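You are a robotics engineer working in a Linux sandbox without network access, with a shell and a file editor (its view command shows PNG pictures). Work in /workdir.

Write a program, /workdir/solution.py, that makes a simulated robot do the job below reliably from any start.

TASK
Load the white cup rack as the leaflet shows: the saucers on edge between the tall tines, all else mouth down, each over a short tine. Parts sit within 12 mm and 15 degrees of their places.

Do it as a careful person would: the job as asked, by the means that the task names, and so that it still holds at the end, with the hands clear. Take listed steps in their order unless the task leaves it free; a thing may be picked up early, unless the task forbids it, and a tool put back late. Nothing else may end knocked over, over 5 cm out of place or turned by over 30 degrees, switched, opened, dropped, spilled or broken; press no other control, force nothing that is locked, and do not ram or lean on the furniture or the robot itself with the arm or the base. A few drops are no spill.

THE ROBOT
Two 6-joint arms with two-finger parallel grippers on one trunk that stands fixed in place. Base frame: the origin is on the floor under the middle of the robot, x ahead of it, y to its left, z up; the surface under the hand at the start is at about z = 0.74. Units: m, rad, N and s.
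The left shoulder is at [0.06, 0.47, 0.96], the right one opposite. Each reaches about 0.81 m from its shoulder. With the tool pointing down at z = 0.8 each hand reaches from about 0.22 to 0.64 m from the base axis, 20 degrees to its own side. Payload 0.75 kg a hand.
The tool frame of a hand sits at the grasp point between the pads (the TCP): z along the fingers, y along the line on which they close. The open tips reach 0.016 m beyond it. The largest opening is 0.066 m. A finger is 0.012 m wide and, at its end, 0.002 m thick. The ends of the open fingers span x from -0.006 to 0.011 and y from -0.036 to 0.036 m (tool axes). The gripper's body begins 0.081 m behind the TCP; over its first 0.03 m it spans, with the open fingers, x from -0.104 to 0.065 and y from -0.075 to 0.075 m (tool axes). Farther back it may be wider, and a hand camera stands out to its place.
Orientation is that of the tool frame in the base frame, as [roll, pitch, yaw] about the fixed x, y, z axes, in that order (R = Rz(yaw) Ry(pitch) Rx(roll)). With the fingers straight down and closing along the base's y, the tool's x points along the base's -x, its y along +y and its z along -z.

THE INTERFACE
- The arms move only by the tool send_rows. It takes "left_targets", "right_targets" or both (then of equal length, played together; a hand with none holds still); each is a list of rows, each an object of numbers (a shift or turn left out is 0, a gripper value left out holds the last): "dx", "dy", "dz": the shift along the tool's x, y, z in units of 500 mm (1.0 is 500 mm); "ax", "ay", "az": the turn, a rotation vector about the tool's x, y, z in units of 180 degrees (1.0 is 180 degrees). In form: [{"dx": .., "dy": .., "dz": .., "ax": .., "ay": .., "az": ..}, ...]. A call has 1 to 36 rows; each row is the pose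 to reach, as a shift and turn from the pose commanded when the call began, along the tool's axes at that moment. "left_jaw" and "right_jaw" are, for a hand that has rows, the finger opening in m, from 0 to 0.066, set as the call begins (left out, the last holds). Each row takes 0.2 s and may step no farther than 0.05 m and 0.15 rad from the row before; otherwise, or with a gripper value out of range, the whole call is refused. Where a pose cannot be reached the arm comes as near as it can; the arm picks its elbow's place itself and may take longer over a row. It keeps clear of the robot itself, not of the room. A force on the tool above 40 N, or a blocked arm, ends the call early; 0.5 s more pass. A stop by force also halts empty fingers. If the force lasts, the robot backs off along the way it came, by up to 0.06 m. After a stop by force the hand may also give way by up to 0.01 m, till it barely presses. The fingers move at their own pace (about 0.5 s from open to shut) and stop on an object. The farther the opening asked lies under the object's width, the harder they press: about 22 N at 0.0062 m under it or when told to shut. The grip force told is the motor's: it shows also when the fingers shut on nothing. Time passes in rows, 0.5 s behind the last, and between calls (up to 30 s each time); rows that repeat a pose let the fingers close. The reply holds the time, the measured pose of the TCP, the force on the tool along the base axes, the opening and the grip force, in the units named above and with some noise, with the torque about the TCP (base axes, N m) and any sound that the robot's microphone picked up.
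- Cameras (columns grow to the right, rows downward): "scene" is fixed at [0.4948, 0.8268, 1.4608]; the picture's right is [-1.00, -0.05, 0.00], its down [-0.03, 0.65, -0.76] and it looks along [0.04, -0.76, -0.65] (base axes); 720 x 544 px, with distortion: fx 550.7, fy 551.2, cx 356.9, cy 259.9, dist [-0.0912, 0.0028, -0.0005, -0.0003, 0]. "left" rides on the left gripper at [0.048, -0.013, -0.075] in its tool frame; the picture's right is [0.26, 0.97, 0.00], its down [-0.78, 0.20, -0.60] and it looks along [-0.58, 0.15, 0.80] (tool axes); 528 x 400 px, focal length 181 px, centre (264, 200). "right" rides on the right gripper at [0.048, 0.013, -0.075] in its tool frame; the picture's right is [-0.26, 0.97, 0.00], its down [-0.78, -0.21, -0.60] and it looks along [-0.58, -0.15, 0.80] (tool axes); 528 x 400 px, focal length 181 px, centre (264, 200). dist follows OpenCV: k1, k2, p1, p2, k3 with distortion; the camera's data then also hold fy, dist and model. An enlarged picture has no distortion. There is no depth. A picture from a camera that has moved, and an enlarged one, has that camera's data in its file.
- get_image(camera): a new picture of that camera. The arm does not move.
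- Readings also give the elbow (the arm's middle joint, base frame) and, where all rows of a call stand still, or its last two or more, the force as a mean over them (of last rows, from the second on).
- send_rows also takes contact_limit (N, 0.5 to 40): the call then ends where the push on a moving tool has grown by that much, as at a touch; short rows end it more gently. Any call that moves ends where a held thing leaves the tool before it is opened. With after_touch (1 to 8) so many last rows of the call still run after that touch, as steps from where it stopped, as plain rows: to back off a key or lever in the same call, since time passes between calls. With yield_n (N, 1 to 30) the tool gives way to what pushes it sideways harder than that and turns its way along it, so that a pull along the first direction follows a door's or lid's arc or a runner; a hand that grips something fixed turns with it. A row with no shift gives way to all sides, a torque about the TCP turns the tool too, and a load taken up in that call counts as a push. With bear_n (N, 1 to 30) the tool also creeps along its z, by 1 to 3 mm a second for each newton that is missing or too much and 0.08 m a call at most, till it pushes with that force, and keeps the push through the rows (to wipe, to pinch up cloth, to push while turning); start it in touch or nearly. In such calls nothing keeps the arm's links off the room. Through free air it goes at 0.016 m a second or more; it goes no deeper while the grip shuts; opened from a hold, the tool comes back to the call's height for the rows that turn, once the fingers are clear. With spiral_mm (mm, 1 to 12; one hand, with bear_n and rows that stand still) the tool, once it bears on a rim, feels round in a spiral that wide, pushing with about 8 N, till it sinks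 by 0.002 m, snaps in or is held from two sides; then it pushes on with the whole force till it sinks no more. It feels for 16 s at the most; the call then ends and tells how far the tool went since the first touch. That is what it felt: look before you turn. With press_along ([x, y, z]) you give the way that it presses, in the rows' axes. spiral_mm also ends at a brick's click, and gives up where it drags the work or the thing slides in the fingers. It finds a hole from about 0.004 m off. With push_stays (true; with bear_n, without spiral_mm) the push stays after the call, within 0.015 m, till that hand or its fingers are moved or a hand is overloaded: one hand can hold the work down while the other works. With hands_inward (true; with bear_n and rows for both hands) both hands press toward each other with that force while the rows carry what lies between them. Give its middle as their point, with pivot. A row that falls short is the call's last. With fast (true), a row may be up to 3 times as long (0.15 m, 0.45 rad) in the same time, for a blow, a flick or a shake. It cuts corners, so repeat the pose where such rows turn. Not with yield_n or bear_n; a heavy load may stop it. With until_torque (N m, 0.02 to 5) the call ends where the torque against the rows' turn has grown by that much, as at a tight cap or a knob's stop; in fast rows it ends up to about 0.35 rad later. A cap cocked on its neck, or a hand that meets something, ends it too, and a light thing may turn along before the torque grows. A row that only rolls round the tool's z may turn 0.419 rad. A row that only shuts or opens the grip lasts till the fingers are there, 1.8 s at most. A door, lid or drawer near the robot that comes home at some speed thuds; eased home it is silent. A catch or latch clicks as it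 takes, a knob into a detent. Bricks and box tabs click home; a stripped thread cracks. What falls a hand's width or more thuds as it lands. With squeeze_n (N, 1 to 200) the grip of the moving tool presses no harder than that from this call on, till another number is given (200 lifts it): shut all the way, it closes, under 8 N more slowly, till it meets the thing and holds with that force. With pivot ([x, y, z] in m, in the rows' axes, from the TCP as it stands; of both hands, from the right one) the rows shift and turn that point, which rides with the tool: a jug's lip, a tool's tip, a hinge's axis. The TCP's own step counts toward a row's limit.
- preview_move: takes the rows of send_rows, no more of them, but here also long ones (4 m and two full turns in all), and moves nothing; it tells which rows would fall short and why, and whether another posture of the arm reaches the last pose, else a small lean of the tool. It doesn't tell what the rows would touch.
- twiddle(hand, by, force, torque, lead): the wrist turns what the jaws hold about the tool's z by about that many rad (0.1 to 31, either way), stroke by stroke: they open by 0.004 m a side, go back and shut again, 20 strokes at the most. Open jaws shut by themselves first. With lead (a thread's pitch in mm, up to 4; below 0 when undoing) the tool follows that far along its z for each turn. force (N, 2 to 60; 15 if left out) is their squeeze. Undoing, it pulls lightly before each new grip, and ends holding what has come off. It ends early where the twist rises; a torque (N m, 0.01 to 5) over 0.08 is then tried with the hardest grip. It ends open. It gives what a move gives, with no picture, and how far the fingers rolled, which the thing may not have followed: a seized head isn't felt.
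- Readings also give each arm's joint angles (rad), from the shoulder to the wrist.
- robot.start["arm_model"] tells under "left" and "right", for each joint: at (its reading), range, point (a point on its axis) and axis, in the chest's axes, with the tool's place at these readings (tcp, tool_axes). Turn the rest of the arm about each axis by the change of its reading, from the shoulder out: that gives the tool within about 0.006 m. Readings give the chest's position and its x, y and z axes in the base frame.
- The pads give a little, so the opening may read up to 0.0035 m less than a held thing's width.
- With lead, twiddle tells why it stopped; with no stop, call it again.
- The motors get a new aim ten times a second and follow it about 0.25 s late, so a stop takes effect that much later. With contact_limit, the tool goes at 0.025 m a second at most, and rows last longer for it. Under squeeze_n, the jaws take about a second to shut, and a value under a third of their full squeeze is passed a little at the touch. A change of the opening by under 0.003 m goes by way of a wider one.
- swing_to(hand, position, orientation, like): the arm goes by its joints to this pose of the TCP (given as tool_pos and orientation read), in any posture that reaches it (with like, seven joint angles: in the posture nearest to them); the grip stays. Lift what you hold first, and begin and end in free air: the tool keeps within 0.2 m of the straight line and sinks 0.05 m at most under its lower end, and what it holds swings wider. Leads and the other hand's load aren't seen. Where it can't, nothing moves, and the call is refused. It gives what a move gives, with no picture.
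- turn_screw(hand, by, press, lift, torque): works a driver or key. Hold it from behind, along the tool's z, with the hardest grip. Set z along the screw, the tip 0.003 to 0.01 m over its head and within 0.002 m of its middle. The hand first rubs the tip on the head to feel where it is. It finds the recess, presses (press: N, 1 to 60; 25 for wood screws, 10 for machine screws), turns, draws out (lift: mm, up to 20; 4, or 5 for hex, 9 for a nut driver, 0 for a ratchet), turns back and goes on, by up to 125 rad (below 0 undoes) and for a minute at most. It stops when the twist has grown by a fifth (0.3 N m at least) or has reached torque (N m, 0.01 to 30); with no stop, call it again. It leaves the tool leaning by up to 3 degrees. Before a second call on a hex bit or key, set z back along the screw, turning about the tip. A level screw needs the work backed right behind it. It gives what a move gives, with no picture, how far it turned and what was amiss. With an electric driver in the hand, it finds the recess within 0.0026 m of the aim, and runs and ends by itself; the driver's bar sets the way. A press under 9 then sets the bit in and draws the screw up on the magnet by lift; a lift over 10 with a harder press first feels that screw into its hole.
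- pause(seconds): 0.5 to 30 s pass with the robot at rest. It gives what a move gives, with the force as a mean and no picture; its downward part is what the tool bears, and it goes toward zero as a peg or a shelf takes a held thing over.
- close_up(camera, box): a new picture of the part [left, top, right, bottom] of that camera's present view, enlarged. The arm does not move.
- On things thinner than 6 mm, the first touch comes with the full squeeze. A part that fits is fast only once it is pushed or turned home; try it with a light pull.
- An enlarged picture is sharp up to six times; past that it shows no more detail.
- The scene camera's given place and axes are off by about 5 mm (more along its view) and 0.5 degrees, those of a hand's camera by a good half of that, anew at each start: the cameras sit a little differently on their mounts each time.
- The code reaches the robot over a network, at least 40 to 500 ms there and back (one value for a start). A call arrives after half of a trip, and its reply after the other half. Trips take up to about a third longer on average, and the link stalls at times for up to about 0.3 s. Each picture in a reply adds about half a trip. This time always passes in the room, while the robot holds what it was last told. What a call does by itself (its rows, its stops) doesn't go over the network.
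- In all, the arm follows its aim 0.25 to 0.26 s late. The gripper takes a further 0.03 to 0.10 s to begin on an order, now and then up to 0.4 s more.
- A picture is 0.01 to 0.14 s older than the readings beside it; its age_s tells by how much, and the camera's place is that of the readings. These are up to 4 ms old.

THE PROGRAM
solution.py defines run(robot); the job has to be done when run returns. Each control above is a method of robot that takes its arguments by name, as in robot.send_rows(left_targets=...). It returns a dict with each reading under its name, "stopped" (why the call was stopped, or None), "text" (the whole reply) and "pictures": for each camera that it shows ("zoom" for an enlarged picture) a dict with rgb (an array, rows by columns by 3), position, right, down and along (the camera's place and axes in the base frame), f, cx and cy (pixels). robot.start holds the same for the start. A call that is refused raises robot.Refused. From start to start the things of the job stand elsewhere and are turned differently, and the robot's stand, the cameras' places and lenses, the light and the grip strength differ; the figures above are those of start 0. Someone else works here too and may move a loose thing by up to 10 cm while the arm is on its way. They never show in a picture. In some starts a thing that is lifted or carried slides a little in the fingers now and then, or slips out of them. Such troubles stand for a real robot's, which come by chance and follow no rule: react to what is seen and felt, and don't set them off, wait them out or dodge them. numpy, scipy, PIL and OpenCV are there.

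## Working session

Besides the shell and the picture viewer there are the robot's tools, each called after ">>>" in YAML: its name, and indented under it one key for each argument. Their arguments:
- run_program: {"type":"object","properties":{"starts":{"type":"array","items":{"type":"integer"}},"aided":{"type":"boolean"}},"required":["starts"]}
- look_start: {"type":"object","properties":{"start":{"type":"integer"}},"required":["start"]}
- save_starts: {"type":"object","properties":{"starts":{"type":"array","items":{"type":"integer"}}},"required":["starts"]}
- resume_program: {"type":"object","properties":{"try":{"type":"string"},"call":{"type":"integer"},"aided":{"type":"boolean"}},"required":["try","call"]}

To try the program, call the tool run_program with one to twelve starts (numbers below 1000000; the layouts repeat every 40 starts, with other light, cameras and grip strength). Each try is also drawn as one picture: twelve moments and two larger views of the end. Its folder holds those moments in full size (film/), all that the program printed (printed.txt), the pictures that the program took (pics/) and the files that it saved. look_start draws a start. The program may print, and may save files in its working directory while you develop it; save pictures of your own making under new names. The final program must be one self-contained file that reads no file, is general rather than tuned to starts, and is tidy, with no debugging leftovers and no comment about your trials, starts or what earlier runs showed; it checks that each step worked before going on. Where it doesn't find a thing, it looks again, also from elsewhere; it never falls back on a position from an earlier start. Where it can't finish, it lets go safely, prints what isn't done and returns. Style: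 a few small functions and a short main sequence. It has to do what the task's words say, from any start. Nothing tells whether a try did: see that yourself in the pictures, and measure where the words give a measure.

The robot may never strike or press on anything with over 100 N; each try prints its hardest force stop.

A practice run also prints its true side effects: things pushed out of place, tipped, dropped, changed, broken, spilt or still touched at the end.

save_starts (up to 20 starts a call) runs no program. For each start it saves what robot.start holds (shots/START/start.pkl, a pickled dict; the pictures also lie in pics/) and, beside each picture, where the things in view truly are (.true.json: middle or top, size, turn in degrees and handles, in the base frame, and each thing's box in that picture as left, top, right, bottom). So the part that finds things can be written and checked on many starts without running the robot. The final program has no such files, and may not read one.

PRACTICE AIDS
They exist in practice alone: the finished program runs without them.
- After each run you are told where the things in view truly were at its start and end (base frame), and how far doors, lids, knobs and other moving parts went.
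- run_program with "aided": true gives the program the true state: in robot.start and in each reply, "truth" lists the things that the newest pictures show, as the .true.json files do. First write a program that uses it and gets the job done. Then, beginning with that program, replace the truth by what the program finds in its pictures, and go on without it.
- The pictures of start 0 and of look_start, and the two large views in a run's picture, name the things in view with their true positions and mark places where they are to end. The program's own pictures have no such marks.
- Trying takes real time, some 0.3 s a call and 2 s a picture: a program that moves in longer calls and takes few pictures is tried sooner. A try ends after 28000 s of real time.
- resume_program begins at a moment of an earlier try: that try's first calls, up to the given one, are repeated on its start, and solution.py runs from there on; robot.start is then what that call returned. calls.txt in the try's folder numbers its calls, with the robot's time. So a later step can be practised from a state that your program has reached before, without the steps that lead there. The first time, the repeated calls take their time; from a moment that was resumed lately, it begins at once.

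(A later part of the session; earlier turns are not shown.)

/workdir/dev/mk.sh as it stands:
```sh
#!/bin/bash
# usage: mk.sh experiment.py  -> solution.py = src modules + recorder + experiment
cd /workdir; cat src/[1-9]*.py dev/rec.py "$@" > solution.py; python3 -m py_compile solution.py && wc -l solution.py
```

```bash
cd /workdir; cat src/10_geom.py src/20_view.py src/25_hand.py src/30_arm.py
```

```text
"""Load the cup rack: saucers into the slots, cups, glasses and egg cups mouth down over their tines."""
from contextlib import suppress
from functools import cache
from itertools import product

import cv2
import numpy as np
from scipy.optimize import least_squares
from scipy.spatial import cKDTree
from scipy.spatial.transform import Rotation

X, Y, Z = np.eye(3)


class Trouble(Exception):
    """A step did not work."""


# ---------------------------------------------------------------- geometry; most of it works on stacks, too

def length(v):
    return np.linalg.norm(v, axis=-1)


def unit(v):
    return np.asarray(v) / length(v)[..., None]


def turn(vector):
    """Rotation matrix of a rotation vector."""
    vector = np.array(vector, float)
    return Rotation.from_rotvec(vector.reshape(-1, 3)).as_matrix().reshape(vector.shape + (3,))


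def turn_of(matrix):
    return Rotation.from_matrix(matrix).as_rotvec()


def angle(a, b):
    return np.arccos(np.clip((unit(a) * unit(b)).sum(-1), -1, 1))


def pose(rotation, position=(0, 0, 0)):
    out = np.zeros(np.broadcast_shapes(np.shape(rotation)[:-2], np.shape(position)[:-1]) + (4, 4))
    out[..., :3, :3], out[..., :3, 3], out[..., 3, 3] = rotation, position, 1
    return out


def spun(axis, angles):
    """Poses turned about an axis."""
    return pose(turn(np.multiply.outer(angles, axis)))


def small(six):
    """Pose of a shift and a rotation vector."""
    return pose(turn(six[..., 3:]), six[..., :3])


def frame(position, z, y):
    """Pose with the given z axis and its y axis as near to y as can be."""
    z, y = np.broadcast_arrays(unit(z), y)
    x = unit(np.cross(y, z))
    return pose(np.stack([x, np.cross(z, x), z], -1), position)


def moved(by):
    return pose(np.eye(3), by)


def shifted(where, by):
    return pose(where[..., :3, :3], where[..., :3, 3] + by)


def backed(tool, by):
    """A tool pose drawn back along its fingers."""
    return shifted(tool, -by * tool[..., :3, 2])


def apply(where, points):
    origin = where[..., :3, 3] if np.ndim(points) == 1 else where[..., None, :3, 3]
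    return np.asarray(points) @ np.swapaxes(where[..., :3, :3], -1, -2) + origin


def inverse(where):
    return np.linalg.inv(where)


def between(a, b, step, step_turn):
    """Evenly spaced poses from a (left out) to b."""
    shift, spin = b[:3, 3] - a[:3, 3], turn_of(b[:3, :3] @ a[:3, :3].T)
    count = int(np.ceil(max(length(shift) / step, length(spin) / step_turn, 1)))
    share = np.arange(1, count + 1)[:, None] / count
    return pose(turn(spin * share) @ a[:3, :3], a[:3, 3] + shift * share)


def pairs(a, b):
    """Each pose of a times each of b."""
    return (np.reshape(a, (-1, 1, 4, 4)) @ np.reshape(b, (1, -1, 4, 4))).reshape(-1, 4, 4)


def grid(*values):
    return np.array(list(product(*values)), float)


def shortfall(value, wanted):
    """A cost that is 0 from the wanted value up and 1 at a value of 0."""
    return np.maximum(0, 1 - value / wanted) ** 2


def descend(cost, rounds, count=80):
    """Six numbers of about the size 1 that cost least. Each round, a cloud of trials moves toward its best members."""
    random, middle, spread = np.random.default_rng(0), np.zeros((1, 6)), 0.4 * np.eye(6)
    for each in rounds:
        steps = random.multivariate_normal(np.zeros(6), spread, count)
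        best = steps[np.argsort(cost(middle + steps, each))[:12]]
        middle, spread = middle + best.mean(0), 0.3 * spread + 0.7 * best.T @ best / len(best)
    return middle


def circle(count):
    return np.arange(count) * 2 * np.pi / count


def ring(count):
    """Unit vectors round the z axis."""
    return np.column_stack([np.cos(circle(count)), np.sin(circle(count)), np.zeros(count)])


def segment(a, b, spacing):
    return np.linspace(a, b, int(length(np.subtract(b, a)) / spacing) + 2)


def box(low, high, spacing):
    """Points on the faces of a box."""
    points = grid(*(segment([a], [b], spacing)[:, 0] for a, b in zip(low, high)))
    return points[(np.isclose(points, low) | np.isclose(points, high)).any(1)]

# ---------------------------------------------------------------- pictures

class View:
    """A hand camera's picture and its pose: `told` as read, `pose` as believed."""

    def __init__(self, picture):
        self.rgb = picture["rgb"]
        self.focal, self.centre = picture["f"], np.array([picture["cx"], picture["cy"]])
        self.told = self.pose = frame(picture["position"], picture["along"], picture["down"])
        self.hidden, self.layers = np.zeros(self.rgb.shape[:2], bool), {}

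    def hide(self, parts):
        """Note the pixels that these convex parts may cover."""
        mask = self.hidden.astype(np.uint8)
        for part in parts:
            part = part[(part - self.pose[:3, 3]) @ self.pose[:3, 2] > 0.012]
            if len(part) > 2:
                hull = cv2.convexHull(self.project(part).round().astype(np.int32))
                cv2.fillConvexPoly(mask, hull, 1)
                cv2.polylines(mask, [hull], True, 1, int(self.focal / 30))
        self.hidden = mask > 0

    def project(self, points, camera=None):
        """Pixels of points; those behind the camera fall far outside the picture."""
        local = apply(inverse(self.pose if camera is None else camera), points)
        return self.centre + self.focal * local[..., :2] / np.maximum(local[..., 2:], 1e-4)

    def on_plane(self, pixels, height):
        """Where the rays of these pixels meet a level plane."""
        rays = np.column_stack([(pixels - self.centre) / self.focal, np.ones(len(pixels))]) @ self.pose[:3, :3].T
        return self.pose[:3, 3] + rays * (height - self.pose[2, 3]) / np.minimum(rays[:, 2:], -1e-3)

    def shows(self, points):
        """Which of these points lie in the picture and clear of the hands."""
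        return sample(np.float32(self.hidden), self.project(points)[None])[0] == 0

    def holds(self, pixels, margin=2):
        return ((pixels > margin) & (pixels < np.array(self.rgb.shape[1::-1]) - 1 - margin)).all(-1)

    def scale(self, points):
        """Pixels per metre at these points."""
        return self.focal / np.maximum((points - self.pose[:3, 3]) @ self.pose[:3, 2], 0.02)

    def chroma(self, blur):
        """Logarithms of the red, green and blue layers."""
        return np.moveaxis(np.log(cv2.GaussianBlur(self.rgb.astype(np.float32), (0, 0), blur) + 8), 2, 0)


def sample(layers, pixels):
    """Values of a picture's layers at a table of pixels; NaN outside the picture."""
    parts = np.array_split(np.clip(pixels, -9, 9999).astype(np.float32), len(pixels) // 30000 + 1)
    values = np.vstack([cv2.remap(layers, part, None, cv2.INTER_LINEAR, borderValue=[np.nan] * 3) for part in parts])
    return values.reshape(pixels.shape[:2] + layers.shape[2:])


# ---------------------------------------------------------------- the gripper's shape

OPEN = 0.066
PAD = np.array([0.0025, 0, 0.008])  # middle of the pads in the tool's frame
FINGER = np.array([[16, -3, 8, 0, 2.5], [0, -6, 11, 0.5, 9], [-20, -13, 17, 2, 19], [-40, -22, 27, 3, 29],
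                   [-50, -26, 31, 4, 30], [-76, -19, 22, 6, 28]]) / 1000  # z, x from and to, y inside and outside
BODY_BOXES = np.array([[[-22, -77, -102], [24, 77, -77]], [[24, -26, -94], [58, 26, -73]],
                       [[-36, -24, -230], [24, 24, -102]], [[-111, -22, -142], [-36, 22, -96]]]) / 1000


@cache
def body_points(spacing):
    return [box(low, high, spacing) for low, high in BODY_BOXES]


@cache
def finger_points():
    """Points on the surface of a finger whose inner face lies at y = 0."""
    points = []
    for z in np.r_[np.arange(0.016, -0.03, -0.005), np.arange(-0.036, -0.077, -0.008)]:
        left, right, inner, outer = (np.interp(-z, -FINGER[:, 0], column) for column in FINGER.T[1:])
        corners = np.array([[left, inner, z], [right, inner, z], [right, outer, z], [left, outer, z]])
        points += [segment(a, b, 0.007)[1:] for a, b in zip(corners, np.roll(corners, 1, 0))]
    return np.vstack(points)


def gripper(opening, spacing=0.013):
    """Points on each of the gripper's convex parts, the fingers first."""
    return [(finger_points() + Y * opening / 2) * [1, side, 1] for side in (1, -1)] + body_points(spacing)

# ---------------------------------------------------------------- arms

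UPPER_ARM, FOREARM, HAND, ELBOW_BEND = 0.30594, 0.3, 0.1997, 0.1974
STRETCH = 0.605  # the wrist goes no farther from the shoulder
PLAY = np.array([0.002, 0.0, 0.0075, 0.003, 0.004, 0.003])  # by which friction holds each joint back
FOREARM_POINTS = box([-0.03, -0.04, -FOREARM], [0.03, 0.04, 0.02], 0.03)
NIMBLE = np.array([1, 0, 1, 1, 1, 1])
BLOCKED = 0.007  # a hand that stays farther from its goal, and gets no nearer, has met something
JOINT_STEP = np.array([0.06, 0.06, 0.08, 0.12, 0.12, 0.13])


class Arm:
    """One arm. Its poses are true ones: the joint readings corrected by the calibrated offsets."""

    def __init__(self, robot, side, both):
        self.robot, self.side, self.sign, self.both = robot, side, 1 if side == "left" else -1, both
        model = robot.start["arm_model"][side]
        self.shoulder = np.add(robot.start["chest position"], model["point"][1])
        self.range = np.delete(model["range"], 2, 0)
        self.limits = self.range + [0.12, -0.12]
        self.limits[1, 1] = self.range[1, 1] + 0.02  # the arm's weight takes the shoulder all the way down
        self.limits[2, 0], self.limits[4] = 0.42, (0.25, 1.9)  # neither a straight elbow nor a straight wrist
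        self.offset, self.load = np.zeros(6), None
        self.read(robot.start)
        self.start_anew(astray=False)
        self.wide = View(robot.start["pictures"][side])
        self.told_mount = self.mount = inverse(self.forward(self.reading)) @ self.wide.told

    def wrist(self, q):
        waist = shifted(spun(Z, -self.sign * q[..., 0]), self.shoulder)
        elbow = waist @ spun(Y, q[..., 1] + ELBOW_BEND) @ moved(UPPER_ARM * Z)
        return elbow @ spun(Y, q[..., 2] - ELBOW_BEND) @ moved(FOREARM * Z) @ spun(Z, -self.sign * q[..., 3])

    def forward(self, q):
        """Tool pose at these joint angles."""
        return backed(self.wrist(q) @ spun(Y, q[..., 4]) @ spun(Z, -self.sign * q[..., 5]), -HAND)

    def points(self, q, opening, load=None):
        """Points on the gripper, the thing in it and the forearm at these joint angles."""
        hand = np.vstack(gripper(opening) + ([apply(load.grip, load.kind.surface)] if load else []))
        return np.concatenate([apply(self.forward(q), hand), apply(self.wrist(q), FOREARM_POINTS)], -2)

    def solve(self, tool):
        """Joint angles for a tool pose, the elbow up and the wrist bent the usual way."""
        wrist = backed(tool, HAND)[..., :3, 3] - self.shoulder
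        far, slope = np.minimum(length(wrist), STRETCH), angle(wrist, Z)
        heading = np.arctan2(wrist[..., 1], wrist[..., 0])
        upper = slope - np.arccos(np.clip((UPPER_ARM ** 2 + far ** 2 - FOREARM ** 2) / (2 * UPPER_ARM * far), -1, 1))
        lower = slope + np.arccos(np.clip((FOREARM ** 2 + far ** 2 - UPPER_ARM ** 2) / (2 * FOREARM * far), -1, 1))
        m = spun(Y, -lower) @ spun(Z, -heading) @ tool
        return np.stack([-self.sign * heading, upper - ELBOW_BEND, lower - upper + ELBOW_BEND,
                         -self.sign * np.arctan2(m[..., 1, 2], m[..., 0, 2]), np.arccos(m[..., 2, 2].clip(-1, 1)),
                         -self.sign * np.arctan2(m[..., 2, 1], -m[..., 2, 0])], -1)

    def ease(self, *tools):
        """By how much the joints keep off their limits on a short way through these poses; below 0 if they do not."""
        q = np.array([self.solve(tool) for tool in tools])
        room = np.minimum(q - self.limits[:, 0], self.limits[:, 1] - q).min((0, -1))
        return np.where(np.ptp(q, axis=0).max(-1) < 1.5, room, -1)

    def read(self, reply):
        self.reply, self.width = reply, reply[self.side + "_width"]
        self.reading = np.delete(reply[self.side + "_joint angles"], 2)

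    def start_anew(self, astray):
        """Take the present posture for the commanded one; `astray` tells that this is only a guess."""
        self.wish, self.aim, self.way, self.trim = self.joints, self.reading.copy(), np.zeros(6), np.zeros(6)
        self.astray = astray

    def confirm_aim(self):
        """Name the commanded pose outright, so that the robot and this program agree on it again."""
        tool = self.forward(self.aim)
        with suppress(self.robot.Refused):
            self.robot.swing_to(hand=self.side, position=tool[:3, 3].tolist(), like=np.insert(self.aim, 2, 0).tolist(),
                                orientation=Rotation.from_matrix(tool[:3, :3]).as_euler("xyz").tolist())
            self.astray = False

    @property
    def joints(self):
        return self.reading + self.offset

    @property
    def pose(self):
        return self.forward(self.joints)

    def lead(self, q):
        """The command that brings the joints to q: it leads them on their present way, most when lifting."""
        reach = length((self.forward(q)[:3, 3] - self.shoulder)[:2])
        aim = q - self.offset + self.trim + PLAY * self.way
        aim[1:3] += [-0.009 - 0.06 * reach if self.way[1] < 0 else -0.006, -0.005]
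        aim[2] = max(aim[2], 0.3)
        return aim.clip(*(self.range + [0.003, -0.003]).T)

    def follow(self, path, jaw=None, shoulder=None):
        """Send the arm along these true joint angles; `shoulder` is a command for that joint to keep."""
        poses, last = [self.forward(self.aim)], self.joints
        for q in path:
            moving = np.abs(q - last) > 0.004
            self.way, last = np.where(moving, np.sign(q - last), self.way), np.where(moving, q, last)
            self.wish, self.aim = q, self.lead(q)
            self.aim[1] = self.aim[1] if shoulder is None else shoulder
            poses += list(between(poses[-1], self.forward(self.aim), 0.048, 0.145))
        self.send(poses + poses[-1:], jaw)

    def send(self, poses, jaw=None):
        """Command these poses; the first is the one commanded last."""
        for first in range(0, len(poses) - 1, 36):
            steps = inverse(poses[first]) @ poses[first + 1:first + 37]
            rows = [dict(zip(("dx", "dy", "dz", "ax", "ay", "az"), row))
                    for row in np.column_stack([steps[:, :3, 3] / 0.5, turn_of(steps[:, :3, :3]) / np.pi]).tolist()]
            order = {self.side + "_targets": rows} | ({} if jaw is None else {self.side + "_jaw": float(jaw)})
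            try:
                reply = self.robot.send_rows(**order)
            except self.robot.Refused as refusal:
                reply = self.reply | {"stopped": str(refusal)}
            for arm in self.both:
                arm.read(reply)
            if reply["stopped"] or "out of reach" in reply["text"]:
                for arm in self.both if reply["stopped"] else [self]:
                    arm.start_anew(astray=True)
                raise Trouble(f"the {self.side} arm did not finish a move: {reply['stopped'] or 'out of reach'}")

    def line(self, *goals):
        """Move the tool straight from pose to pose."""
        legs = [between(start, goal, 0.015, 0.06) for start, goal in zip((self.pose, *goals), goals)]
        self.follow(self.solve(np.vstack(legs)))

    def swing(self, *postures, jaw=None):
        """Move joint by joint through these postures."""
        self.trim = np.zeros(6)
        self.follow(joint_path(self.joints, *postures), jaw)

    def miss(self, goal):
        return goal[:3, 3] - self.pose[:3, 3]

    def settle(self, goal, within):
        """Correct what is left of a move, with all joints but the sticky shoulder; False if the hand is held back."""
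        def misses(change):
            tool = self.forward(self.joints + NIMBLE * change)
            return np.r_[tool[:3, 3] - goal[:3, 3], 0.05 * turn_of(tool[:3, :3] @ goal[:3, :3].T), 0.02 * change]

        for patience in (1, 1, 1, 2, 2):
            before, shoulder = self.miss(goal), self.aim[1]
            if length(before / within) < patience:
                break
            self.trim += 0.7 * NIMBLE * (self.wish - self.joints).clip(-0.03, 0.03)
            self.follow([self.joints + NIMBLE * least_squares(misses, np.zeros(6), max_nfev=5).x], shoulder=shoulder)
            left = self.miss(goal) @ unit(before)
            if left > BLOCKED and left > 0.8 * length(before):
                return False
        return length(self.miss(goal)) < 2 * BLOCKED

    def jaw(self, opening, rest=4):
        self.send([self.forward(self.aim)] * (rest + 1), opening)

    def camera(self, view, offset=None, mount=None):
        """True pose of the hand's camera when a picture was taken."""
        q = self.solve(view.told @ inverse(self.told_mount))
        return self.forward(q + (self.offset if offset is None else offset)) @ (self.mount if mount is None else mount)

    def look(self, at=None):
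        """A picture of the hand's camera; enlarged to the part that shows some points, if these are given."""
        if at is None:
            view = View(self.robot.get_image(camera=self.side)["pictures"][self.side])
        else:
            pixels, full = self.wide.project(at, self.pose @ self.mount), np.array(self.wide.rgb.shape[1::-1])
            size = full * np.clip((np.ptp(pixels, axis=0) / full).max(), 0.25, 0.7)
            corner = np.clip((pixels.min(0) + pixels.max(0) - size) / 2, 0, full - size)
            reply = self.robot.close_up(camera=self.side, box=np.r_[corner, corner + size].tolist())
            view = View(reply["pictures"]["zoom"])
        view.pose = self.camera(view)
        view.hide([apply(view.pose @ inverse(self.mount), part) for part in gripper(self.width)[:3]])
        return view


def both_arms(robot):
    arms = []
    arms += [Arm(robot, side, arms) for side in ("left", "right")]
    return arms


def joint_path(*postures):
    """Small, even steps of the joints from the first posture (left out) through the others."""
    return np.vstack([np.linspace(a, b, int(np.abs((b - a) / JOINT_STEP).max()) + 2)[1:]
                      for a, b in zip(postures, postures[1:])])
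```

```bash
cd /workdir; dev/mk.sh dev/full.py; cat src/40_rack.py src/50_calib.py src/52_outline.py src/55_things.py
```

```text
1599 solution.py

# ---------------------------------------------------------------- the rack as a measuring rule

MAT, WIRE = 0.748, 0.004  # the mat's height; a wire's thickness
HANDLE = np.array([-0.1415, 0, 0.056])
SLOTS = 12.5 + 45 * np.arange(4)


def rack_points(wires, spacing):
    """Points along wires given by their ends in millimetres, and the wires' directions there."""
    lines = [segment(a, b, spacing) for a, b in np.array(wires) / 1000]
    return np.vstack(lines), np.vstack([[unit(line[-1] - line[0])] * len(line) for line in lines])


FLOOR = [((16.5 * i, -175, 6), (16.5 * i, 175, 6)) for i in range(-8, 9)]
FLOOR += [((-130, 45.5 * i, 2), (130, 45.5 * i, 2)) for i in range(-4, 5)]
RIMS = [((-134, y, z), (134, y, z)) for y in (-186.3, 186.3) for z in (28, 52)]
RIMS += [((x, -180, z), (x, 180, z)) for x in (-140.2, 140.2) for z in (28, 52)]
TALL_TINES = [((x, y + side, 30), (x, y + side, 86)) for x in (49.5, 99) for y in SLOTS for side in (-10.1, 10.1)]
SHORT_TINES = [((x, y, 6), (x, y, 43)) for x in (-99, -33, 33, 99) for y in (-142, -65, 53.5, 141.5) if min(x, y) < 0]
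RAILS = [((x, -5, 22), (x, 165, 22)) for x in (39, 110)] + [((-140, -68, 59), (-140, 68, 59))]
WIRES, WIRE_WAYS = rack_points(FLOOR + RIMS + TALL_TINES, 0.0085)
RACK = rack_points(FLOOR + RIMS + TALL_TINES + SHORT_TINES + RAILS, 0.004)[0]


def match_wires(view, camera, search):
    """Wire points seen within `search` metres of where a camera at that pose in the rack's frame expects them.

    Gives their indices, their pixels, the wires' normals in the picture and the wires' widths there."""
    pixels = view.project(WIRES, camera)
    index = np.flatnonzero(view.holds(pixels, 4))
    if not len(index):
        return [], None, None, None
    points, pixels = WIRES[index], pixels[index]
    sideways = unit(np.cross(WIRE_WAYS[index], points - camera[:3, 3]))
    normals = unit(view.project(points + WIRE_WAYS[index] * 1e-3, camera) - pixels + 1e-9)[:, ::-1] * [1, -1]
    widths = np.abs(((view.project(points + sideways * WIRE, camera) - pixels) * normals).sum(1))[:, None]
    steps = np.linspace(-1, 1, 41) * search / WIRE * widths
    white = view.rgb.min(2).astype(np.float32)
    left, *core, right = [sample(white, pixels[:, None] + normals[:, None] * (steps + o)[..., None])
                          for o in (-np.maximum(0.9 * widths, 2), -0.3 * widths, 0.3 * widths,
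                                    np.maximum(0.9 * widths, 2))]
    ridge = np.nan_to_num(np.mean(core, 0) - (left + right) / 2)
    rows, best = np.arange(len(index)), ridge.argmax(1)
    clear = (ridge - 0.2 * np.minimum(left, right) - 0.6 * np.abs(left - right))[rows, best] > 6
    good = clear & (best > 0) & (best < 40)
    return index[good], (pixels + normals * steps[rows, best][:, None])[good], normals[good], widths[good, 0]


def fit_rack(view, camera, searches=(0.006, 0.004, 0.0025)):
    """Refine a camera's pose in the rack's frame; also gives how many wire points agree."""
    for search in searches:
        index, pixels, normals, widths = match_wires(view, camera, search)
        if len(index) < 40:
            return camera, 0

        def misses(d):
            off = ((view.project(WIRES[index], camera @ small(d)) - pixels) * normals).sum(1)
            return np.r_[off * WIRE / widths, 0.1 * d[:3]] * 1000

        fit = least_squares(misses, np.zeros(6), loss="cauchy", f_scale=150 * search, x_scale=0.01, max_nfev=10)
        camera = camera @ small(fit.x)
    return camera, (np.abs(fit.fun[:-3]) < 0.8).sum()


def handle_blobs(view):
    """Pixels of the largest blue patches, the bluest first; one of them may be the rack's handle."""
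    red, green, blue = view.chroma(0.7)
    for level in (0.6, 0.42, 0.25):
        mask = (blue - red > level) & (blue - green > level / 2) & (blue > 3.8)
        _, labels, stats, _ = cv2.connectedComponentsWithStats(mask.astype(np.uint8))
        largest = 1 + np.argsort(-stats[1:, cv2.CC_STAT_AREA])[:3]
        yield from (np.argwhere(labels == i)[:, ::-1] for i in largest if stats[i, cv2.CC_STAT_AREA] > 40)


def rack_by_handle(view, blob):
    """Rough pose of the rack if this patch is its handle, else None."""
    points = view.on_plane(blob, MAT + HANDLE[2])
    _, _, (along, across) = np.linalg.svd(points[:, :2] - points[:, :2].mean(0), full_matrices=False)
    span = points[:, :2] @ along
    if not 0.1 < np.ptp(span) < 0.19:
        return None
    middle = along * (span.min() + span.max()) / 2 + across * np.median(points[:, :2] @ across)
    return frame(np.r_[middle, MAT + HANDLE[2]], Z, np.r_[along * np.sign(along[1]), 0]) @ moved(-HANDLE)


def lock_rack(view):
    """The camera's pose in the rack's frame, sought round the handle; and how many wire points agree."""
    lines = cv2.morphologyEx(view.rgb.min(2), cv2.MORPH_TOPHAT, np.ones((9, 9), np.uint8)).clip(0, 80)
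    lines = lines.astype(np.float32)
    lines = cv2.GaussianBlur(lines, (0, 0), 1.0) - 0.8 * cv2.GaussianBlur(lines, (0, 0), 5)
    trials = grid(*[np.linspace(-1, 1, 9)] * 4) * [0.1, 0.1, 0.06, 0.12]
    spins, fits = turn(trials[:, :3]), [(None, 0)]
    for rack in (rack_by_handle(view, blob) for blob in handle_blobs(view)):
        if rack is None or max(agreed for _, agreed in fits) > 300:
            continue
        camera = inverse(rack) @ view.pose
        seen = (WIRES[::5] - HANDLE) @ spins + (HANDLE - camera[:3, 3]) * (1 + trials[:, 3, None, None])
        score = np.nansum(sample(lines, view.project(seen, pose(camera[:3, :3]))), 1)
        for best in np.argsort(-score)[:3]:
            place = HANDLE + spins[best] @ (camera[:3, 3] - HANDLE) * (1 + trials[best, 3])
            fits.append(fit_rack(view, pose(spins[best] @ camera[:3, :3], place), (0.008, 0.006, 0.004, 0.0025)))
    return max(fits, key=lambda fit: fit[1])

# ---------------------------------------------------------------- calibration

MARKS = grid((-0.12, 0.12), (-0.16, 0.16), [0.02])
DOUBT = np.r_[[0.05] * 6, 0.003, 0.003, 0.008, [0.006] * 3]  # of the joints' offsets and the camera's mount


def resting(arm):
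    return frame([0.3, arm.sign * 0.4, 1.06], -Z, Y)


def gazes(arm, target, distances, slopes):
    """Reachable tool poses from which the camera sees a point clear of its own fingers."""
    distance, slope, around, roll = grid(distances, np.radians(slopes), circle(16), circle(12)).T
    eyes = shifted(spun(Z, around) @ spun(Y, -np.pi / 2 - slope) @ spun(Z, roll), target)
    tools = backed(eyes, distance[:, None]) @ spun(Y, 0.1) @ moved(-arm.mount[:3, 3])
    return tools[arm.ease(tools) > 0.1]


def most_varied(postures, count):
    """Some of the postures, as far apart as can be."""
    scaled = postures / (postures.std(0) + 0.05)
    chosen = [length(scaled - scaled.mean(0)).argmin()]
    while len(chosen) < count:
        chosen.append(length(scaled[:, None] - scaled[chosen]).min(1).argmax())
    return sorted(postures[chosen], key=lambda q: q[5])


def fit_arms(arms, rack, sights):
    """Fit both arms' offsets, their cameras' mounts and the rack's place to each arm's (view, camera in rack).

    Gives the rack's pose and how many of each arm's views agree with the fit."""
    def unpack(x):
        own = {arm: (d[:6], arm.told_mount @ small(d[6:])) for arm, d in zip(arms, x[:24].reshape(2, 12) * DOUBT)}
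        return own, pose(turn(x[27] * Z), [x[24], x[25], MAT + 0.003 * x[26]])

    def misses(x):
        own, place = unpack(x)
        racks = [arm.forward(joints[arm] + own[arm][0]) @ own[arm][1] @ seen[arm] for arm in arms]
        return [(apply(inverse(place) @ each, MARKS) - MARKS) * 1000 for each in racks]

    if min(len(each) for each in sights.values()) < 3:
        return rack, [0, 0]
    joints = {arm: arm.solve([view.told for view, _ in sights[arm]] @ inverse(arm.told_mount)) for arm in arms}
    seen = {arm: inverse([camera for _, camera in sights[arm]]) for arm in arms}
    x = np.r_[np.zeros(24), rack[:2, 3], 0, turn_of(rack[:3, :3])[2]]
    for tolerance in (8, 3, 1.5):
        x = least_squares(lambda x: np.r_[np.vstack(misses(x)).ravel(), 0.7 * x[:24], x[26]], x, loss="cauchy",
                          f_scale=tolerance, x_scale="jac", max_nfev=12).x
    own, rack = unpack(x)
    for arm in arms:
        arm.offset, arm.mount = own[arm]
    return rack, [(np.abs(each).max((1, 2)) < 4).sum() for each in misses(x)]


def find_rack(arms):
    """Look for the rack from one place after another; gives its rough pose."""
    for (x, y, z), arm in product([(0.31, 0.1, 1.07), (0.42, 0.2, 1.06), (0.36, 0.3, 1.15)], arms):
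        arm.swing(arm.solve(frame([x, arm.sign * y, z], -Z, Y)))
        view = arm.look()
        arm.swing(arm.solve(resting(arm)))
        camera, agreed = lock_rack(view)
        if agreed > 250:
            rack = view.pose @ inverse(camera)
            return pose(turn(turn_of(rack[:3, :3])[2] * Z), np.r_[rack[:2, 3], MAT])
    raise Trouble("the rack was not found")


def look_round(arm, rack, count):
    """Pictures of the rack from many postures, all well above the table."""
    tools = gazes(arm, apply(rack, [-0.04, 0, 0]), (0.32, 0.39, 0.46), (35, 50, 65, 80))
    views = []
    for posture in most_varied(arm.solve(tools[(tools[:, 2, 3] > 0.99) & (tools[:, 1, 3] > -0.35)]), count):
        arm.swing(posture)
        views.append(arm.look())
    arm.swing(arm.solve(resting(arm)))
    return views


def calibrate(arms):
    """Learn how the arms truly stand by looking at the rack; gives the rack's pose and the pictures."""
    for arm in arms:
        arm.swing(arm.solve(resting(arm)), jaw=OPEN)
        arm.confirm_aim()
    rack = find_rack(arms)
    for count in (12, 18, 24):
        views = {arm: look_round(arm, rack, count) for arm in arms}
        for sight in (lambda view: lock_rack(view), lambda view: fit_rack(view, inverse(rack) @ view.pose)):
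            fits = {arm: [(view, *sight(view)) for view in views[arm]] for arm in arms}
            rack, agreeing = fit_arms(arms, rack, {arm: [fit[:2] for fit in fits[arm] if fit[2] > 250] for arm in arms})
            for arm in arms:
                for view in views[arm]:
                    view.pose = arm.camera(view)
        if min(agreeing) >= 8:
            return rack, sum(views.values(), [])
    raise Trouble("the arms could not be calibrated on the rack")

# ---------------------------------------------------------------- colours and outlines

FINE = 0.004  # a search that reaches no farther from an outline looks at it closely


def teal(red, green, blue):
    return [(0.6 * green + 0.4 * blue - red).clip(-0.05, 0.55) / 0.25]


def yellow(red, green, blue):
    return [(0.3 * red + 0.7 * green - blue).clip(0.3, 1.4) / 0.4]


def edgy(*layers):
    """How clear an edge runs through a pixel, as a vector at twice the angle of its normal."""
    slopes = sum((cv2.Sobel(layer, -1, 1, 0) + 1j * cv2.Sobel(layer, -1, 0, 1)) ** 2 for layer in layers) / 192
    slopes /= 0.5 * np.abs(slopes) + cv2.GaussianBlur(np.abs(slopes), (0, 0), 3) + 0.015 ** 2
    return [slopes.real, slopes.imag]


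def white(red, green, blue):
    return [np.minimum(red, blue) / 0.4]


def glassy(red, green, blue):
    """The glass's faint tint as it shows on grey and on wood, and how much like wood a pixel is."""
    on_grey = green - 0.6 * red - 0.4 * blue
    gaudy = cv2.dilate(np.uint8(on_grey > 0.22), np.ones((7, 7))) > 0
    return np.where(gaudy, np.nan, [on_grey / 0.03, (0.5 * green + 0.25 * blue - red) / 0.08, red - blue])


def paper(red, green, blue):
    return [cv2.morphologyEx(blue, cv2.MORPH_CLOSE, np.ones((5, 5))) / 0.3]


def tint(view, colour, blur):
    """Layers that tell how much each pixel has of a colour, in units of a clear contrast."""
    if (colour, blur) not in view.layers:
        layers = np.dstack(colour(*view.chroma(0.6)))
        known = np.float32(~view.hidden & np.isfinite(layers[..., 0]))[..., None]
        soft = cv2.GaussianBlur(np.dstack([np.nan_to_num(layers) * known, known]).astype(np.float32), (0, 0), blur)
        view.layers[colour, blur] = soft[..., :-1] / np.where(soft[..., -1:] > 0.7, soft[..., -1:], np.nan)
    return view.layers[colour, blur]


def samples(reach):
    return 24 if reach > FINE else 48


class Outline:
    """Evenly spaced pixels round a convex body at each of some poses, and the outward normals there."""

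    def __init__(self, view, hull, poses, reach):
        self.view, self.reach, self.scale = view, reach, view.scale(poses[:, :3, 3])[:, None, None]
        self.blur = np.clip(round(0.3 * reach * np.median(self.scale)), 0.6, 6)
        count, pixels = samples(reach), view.project(apply(poses, hull)).astype(np.float32)
        outmost = (np.float32(ring(count * 2 // 3)[:, :2]) @ pixels.swapaxes(1, 2)).argmax(2)
        corners = np.take_along_axis(pixels, np.c_[outmost, outmost[:, 0]][..., None], 1)
        way = np.cumsum(length(np.diff(corners, axis=1, prepend=corners[:, :1])) + 1e-3, 1, float)
        rows = 2 * np.arange(len(poses))[:, None]
        points = np.interp(rows + np.arange(count) / count, (rows + way / way[:, -1:]).flat, (corners @ [1, 1j]).flat)
        normals = np.exp(1j * np.angle(np.roll(points, -1, 1) - np.roll(points, 1, 1))) * -1j
        self.pixels, self.normals = (np.stack([each.real, each.imag], -1) for each in (points, normals))

    def beside(self, colour, by):
        """A colour's layers so many metres outside the outline; inside it, if that is below 0."""
        pixels = self.pixels + np.sign(by) * self.normals * np.maximum(abs(by) * self.scale, 0.8)
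        return np.moveaxis(sample(tint(self.view, colour, self.blur), pixels), 2, 0)

    def contrast(self, colour, inside=1, outside=1):
        """How much more of a colour there is inside than outside, looking no farther than so many metres."""
        return (self.beside(colour, -min(self.reach, inside)) - self.beside(colour, min(self.reach, outside)))[0]

    def edge(self):
        """How much more of an edge of any colours runs along it than beside it."""
        ridge = self.beside(edgy, 0) - (self.beside(edgy, -self.reach) + self.beside(edgy, self.reach)) / 2
        return np.hypot(1, self.blur) * ((ridge[0] - 1j * ridge[1]) * (self.normals @ [1, 1j]) ** 2).real

    def faces(self, directions):
        """Which of its bits face this way in the picture."""
        return (self.normals * directions[:, None]).sum(2) > 0

# ---------------------------------------------------------------- the things

SLOPE = 0.215  # of a saucer's rim


class Leaflet:
    """The board that leans behind the rack; its frame lies at the middle of its foot."""
    hull = apply(spun(Y, 0.495), grid([0], (-0.21, 0.21), (0, 0.303)))
    surface = apply(spun(Y, 0.495), box([0, -0.21, 0], [0.012, 0.21, 0.303], 0.006))

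    @staticmethod
    def votes(view, poses, reach):
        return Outline(view, Leaflet.hull, poses, reach).contrast(paper)


class Kind:
    """A sort of thing, round about the z axis of its frame, which points from its middle to its mouth.

    `grips` are tool poses in that frame and `grip_costs` tell how poor they are. `places` are its poses in the rack,
    `way_in` the shifts from a place through which it is lowered there, `leeway` the angles by which it may be askew
    then. `rests` are the ways in which it may stand or lie: poses, by how much these may be turned, and how likely
    that is. From a fitness of `seen` up it counts as found."""

    def __init__(self, name, colour, profile, places, pads, costs):
        self.name, self.colour, self.places = name, colour, places
        self.radii, self.heights = np.array(profile).T / 1000
        self.radius, self.height = self.radii.max(), np.ptp(self.heights)
        self.hull = np.vstack([ring(24) * r + Z * h for r, h in zip(self.radii, self.heights)])
        corners = np.column_stack([np.r_[0, self.radii, 0], np.pad(self.heights, 1, "edge")])
        section = np.vstack([segment(a, b, 0.006)[1:] for a, b in zip(corners, corners[1:])])
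        self.surface = np.vstack([ring(int(r / 0.0009) + 1) * r + Z * h for r, h in section])
        self.grips, self.grip_costs = pairs(pads, spun(Z, [0, np.pi]) @ moved(-PAD)), np.repeat(costs, 2)

    def set_down(self, poses):
        """These poses, raised till the thing rests on the plane z = 0."""
        return shifted(poses, np.outer(-apply(poses, self.hull)[..., 2].min(1), Z))


class Beaker(Kind):
    """Held across its body, from any side and at one of three heights."""
    step, opening, narrowest, seen, leeway = 0.01, OPEN, 0.025, 0.3, [0]
    rests = [(spun(Y, [0]), 0, 0.04), (spun(Y, [np.pi]), 0, -0.02)] + [
        (spun(Z, headings) @ spun(Y, 1.47), 0.3 * Z, 0) for headings in circle(12).reshape(4, 3)]
    way_in = [(0, 0, 0.075), (0, 0, 0.03), (0, 0, 0.001)]

    def __init__(self, name, colour, profile, heights, tines):
        places = [frame([x / 1000, y / 1000, 0.008 + profile[-1][1] / 1000], -Z, Y) for x, y in tines]
        slant, height = grid(np.linspace(0, np.pi, 13), heights).T
        pads = frame(np.outer(height / 1000, Z), -Z, Y) @ spun(Y, slant)
        beyond = (heights[1] - height) * np.cos(slant)
        super().__init__(name, colour, profile, places, pads, 0.3 * (height != heights[1]) + 0.05 * beyond.clip(0))
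        self.release = 2 * self.radius + 0.004

    def contrast(self, outline):
        return outline.contrast(self.colour)

    def votes(self, view, poses, reach):
        outline = Outline(view, self.hull, poses, reach)
        return np.hstack([self.contrast(outline)] + ([outline.edge()] if reach <= FINE else []))

    def well_held(self, width, grip):
        return abs(width - 2 * np.interp(apply(inverse(grip), PAD)[2], self.heights, self.radii) - 0.001) < 0.006

    @staticmethod
    def seated(grips):
        """Poses in the tool's frame as the fingers set them: in their middle and square to them."""
        return frame(grips[..., :3, 3] * (X + Z), grips[..., :3, 2] * (X + Z), grips[..., :3, 1])


class Glass(Beaker):
    """Its hollow shows through it, above a thick foot."""
    seen = 0.42
    hollow = np.vstack([ring(24) * 0.0145 - 0.0195 * Z, ring(24) * 0.021 + 0.03 * Z])

    def votes(self, view, poses, reach):
        inner = [self.contrast(Outline(view, self.hollow, poses, reach))] if reach <= FINE else []
        return np.hstack([super().votes(view, poses, reach), *inner])

    def contrast(self, outline):
        inside, outside = outline.beside(glassy, -outline.reach), outline.beside(glassy, outline.reach)
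        on_grey, on_wood, woodier = inside - outside
        return np.where((outside[2] > 0.37) & (woodier > -0.4), on_wood, on_grey)


class Saucer(Kind):
    """Pinched at its sloping rim. It is white but for the rim's edge and a band round its well."""
    step, opening, narrowest, release, seen, leeway = 0.005, 0.022, 0.002, 0.016, 0.3, [0, -0.09, 0.09]
    well, foot = ring(24) * 0.0445 + 0.0043 * Z, ring(24) * 0.025 - 0.007 * Z
    rests = [(spun(Z, [0, -0.2, 0.2]) @ spun(X, np.pi / 2), 0.07, 0)]
    way_in = [(0, 0.006, 0.09), (0, 0.006, 0.058), (0, -0.002, 0.046), (0, -0.002, 0.025), (0, 0, 0.001)]
    pinch = frame([0.041, 0, 0.0016], [-1, 0, -SLOPE], Z)

    def __init__(self):
        slant = np.radians(np.arange(-45, 46, 15))
        super().__init__("saucer", teal, [(30, -7), (57.5, 4), (57.5, 7)],
                         [frame([0.0743, y / 1000, 0.069], -Y, X) for y in SLOTS], self.pinch @ spun(Y, slant),
                         1.5 * slant ** 2)

    def votes(self, view, poses, reach):
        middle, axis = poses[:, :3, 3], poses[:, :3, 2]
        sight = unit(view.pose[:3, 3] - middle - 0.007 * axis)
        front = (sight * axis).sum(1, keepdims=True)
        near = view.project(middle + 0.1 * (sight - front * axis)) - view.project(middle)
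        rim, whole, inner = (Outline(view, hull, poses, reach) for hull in (
            self.hull[24:], self.hull, self.well if np.median(front) > 0 else self.foot))
        votes = [(2 * rim.contrast(teal, inside=0.0015), rim.faces(near) | (front > 0.1)),
                 (-inner.contrast(teal, outside=0.003), front > 0.25)]
        if reach > FINE:
            votes += [(whole.contrast(white), ~whole.faces(near) & (front < 0))]
        else:
            votes += [(whole.edge(), True), (inner.edge(), front < -0.5)]
        return np.hstack([np.where(shown, vote, np.nan) for vote, shown in votes])

    def set_down(self, poses):
        return shifted(super().set_down(poses), 0.005 * Z)  # the stand holds it off the mat

    def well_held(self, width, grip):
        return 0.003 < width < 0.0053  # on the foot the fingers stay farther apart

    @staticmethod
    def seated(grips):
        """Poses in the tool's frame as the fingers set them: the rim's slope flat between the pads."""
        inward, up = (grips[..., :3, 3] - PAD) * (X + Z), np.sign(grips[..., 1:2, 2]) * Y
        return frame(PAD + inward + 0.0068 * up, up - SLOPE * unit(inward), grips[..., :3, 1])


SAUCER = Saucer()
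CUP = Beaker("espresso cup", teal, [(21, -27), (25.5, 0), (27.5, 27)], (-10, 2, 14), grid((-33, -99), (53.5, 141.5)))
GLASS = Glass("shot glass", glassy, [(16.8, -30), (23, 30)], (-13, 0, 13), grid((99, 33), (-65, -142)))
EGG_CUP = Beaker("egg cup", yellow, [(18.4, -22), (23.4, 22)], (-8, 1, 10), grid((-33, -99), (-65, -142)))
NEIGHBOURS = {SAUCER: [CUP], GLASS: [EGG_CUP]}
KINDS = SAUCER, CUP, GLASS, EGG_CUP  # in the leaflet's order


class Thing:
    """One thing: its pose, and its pose in the tool's frame while it is held."""

    def __init__(self, kind, where, seen):
        self.kind, self.pose, self.seen, self.grip, self.loaded = kind, where, seen, None, False

    @property
    def middle(self):
        return self.pose[:3, 3]

    @property
    def underside(self):
        return apply(self.pose, self.kind.hull)[:, 2].min()
```

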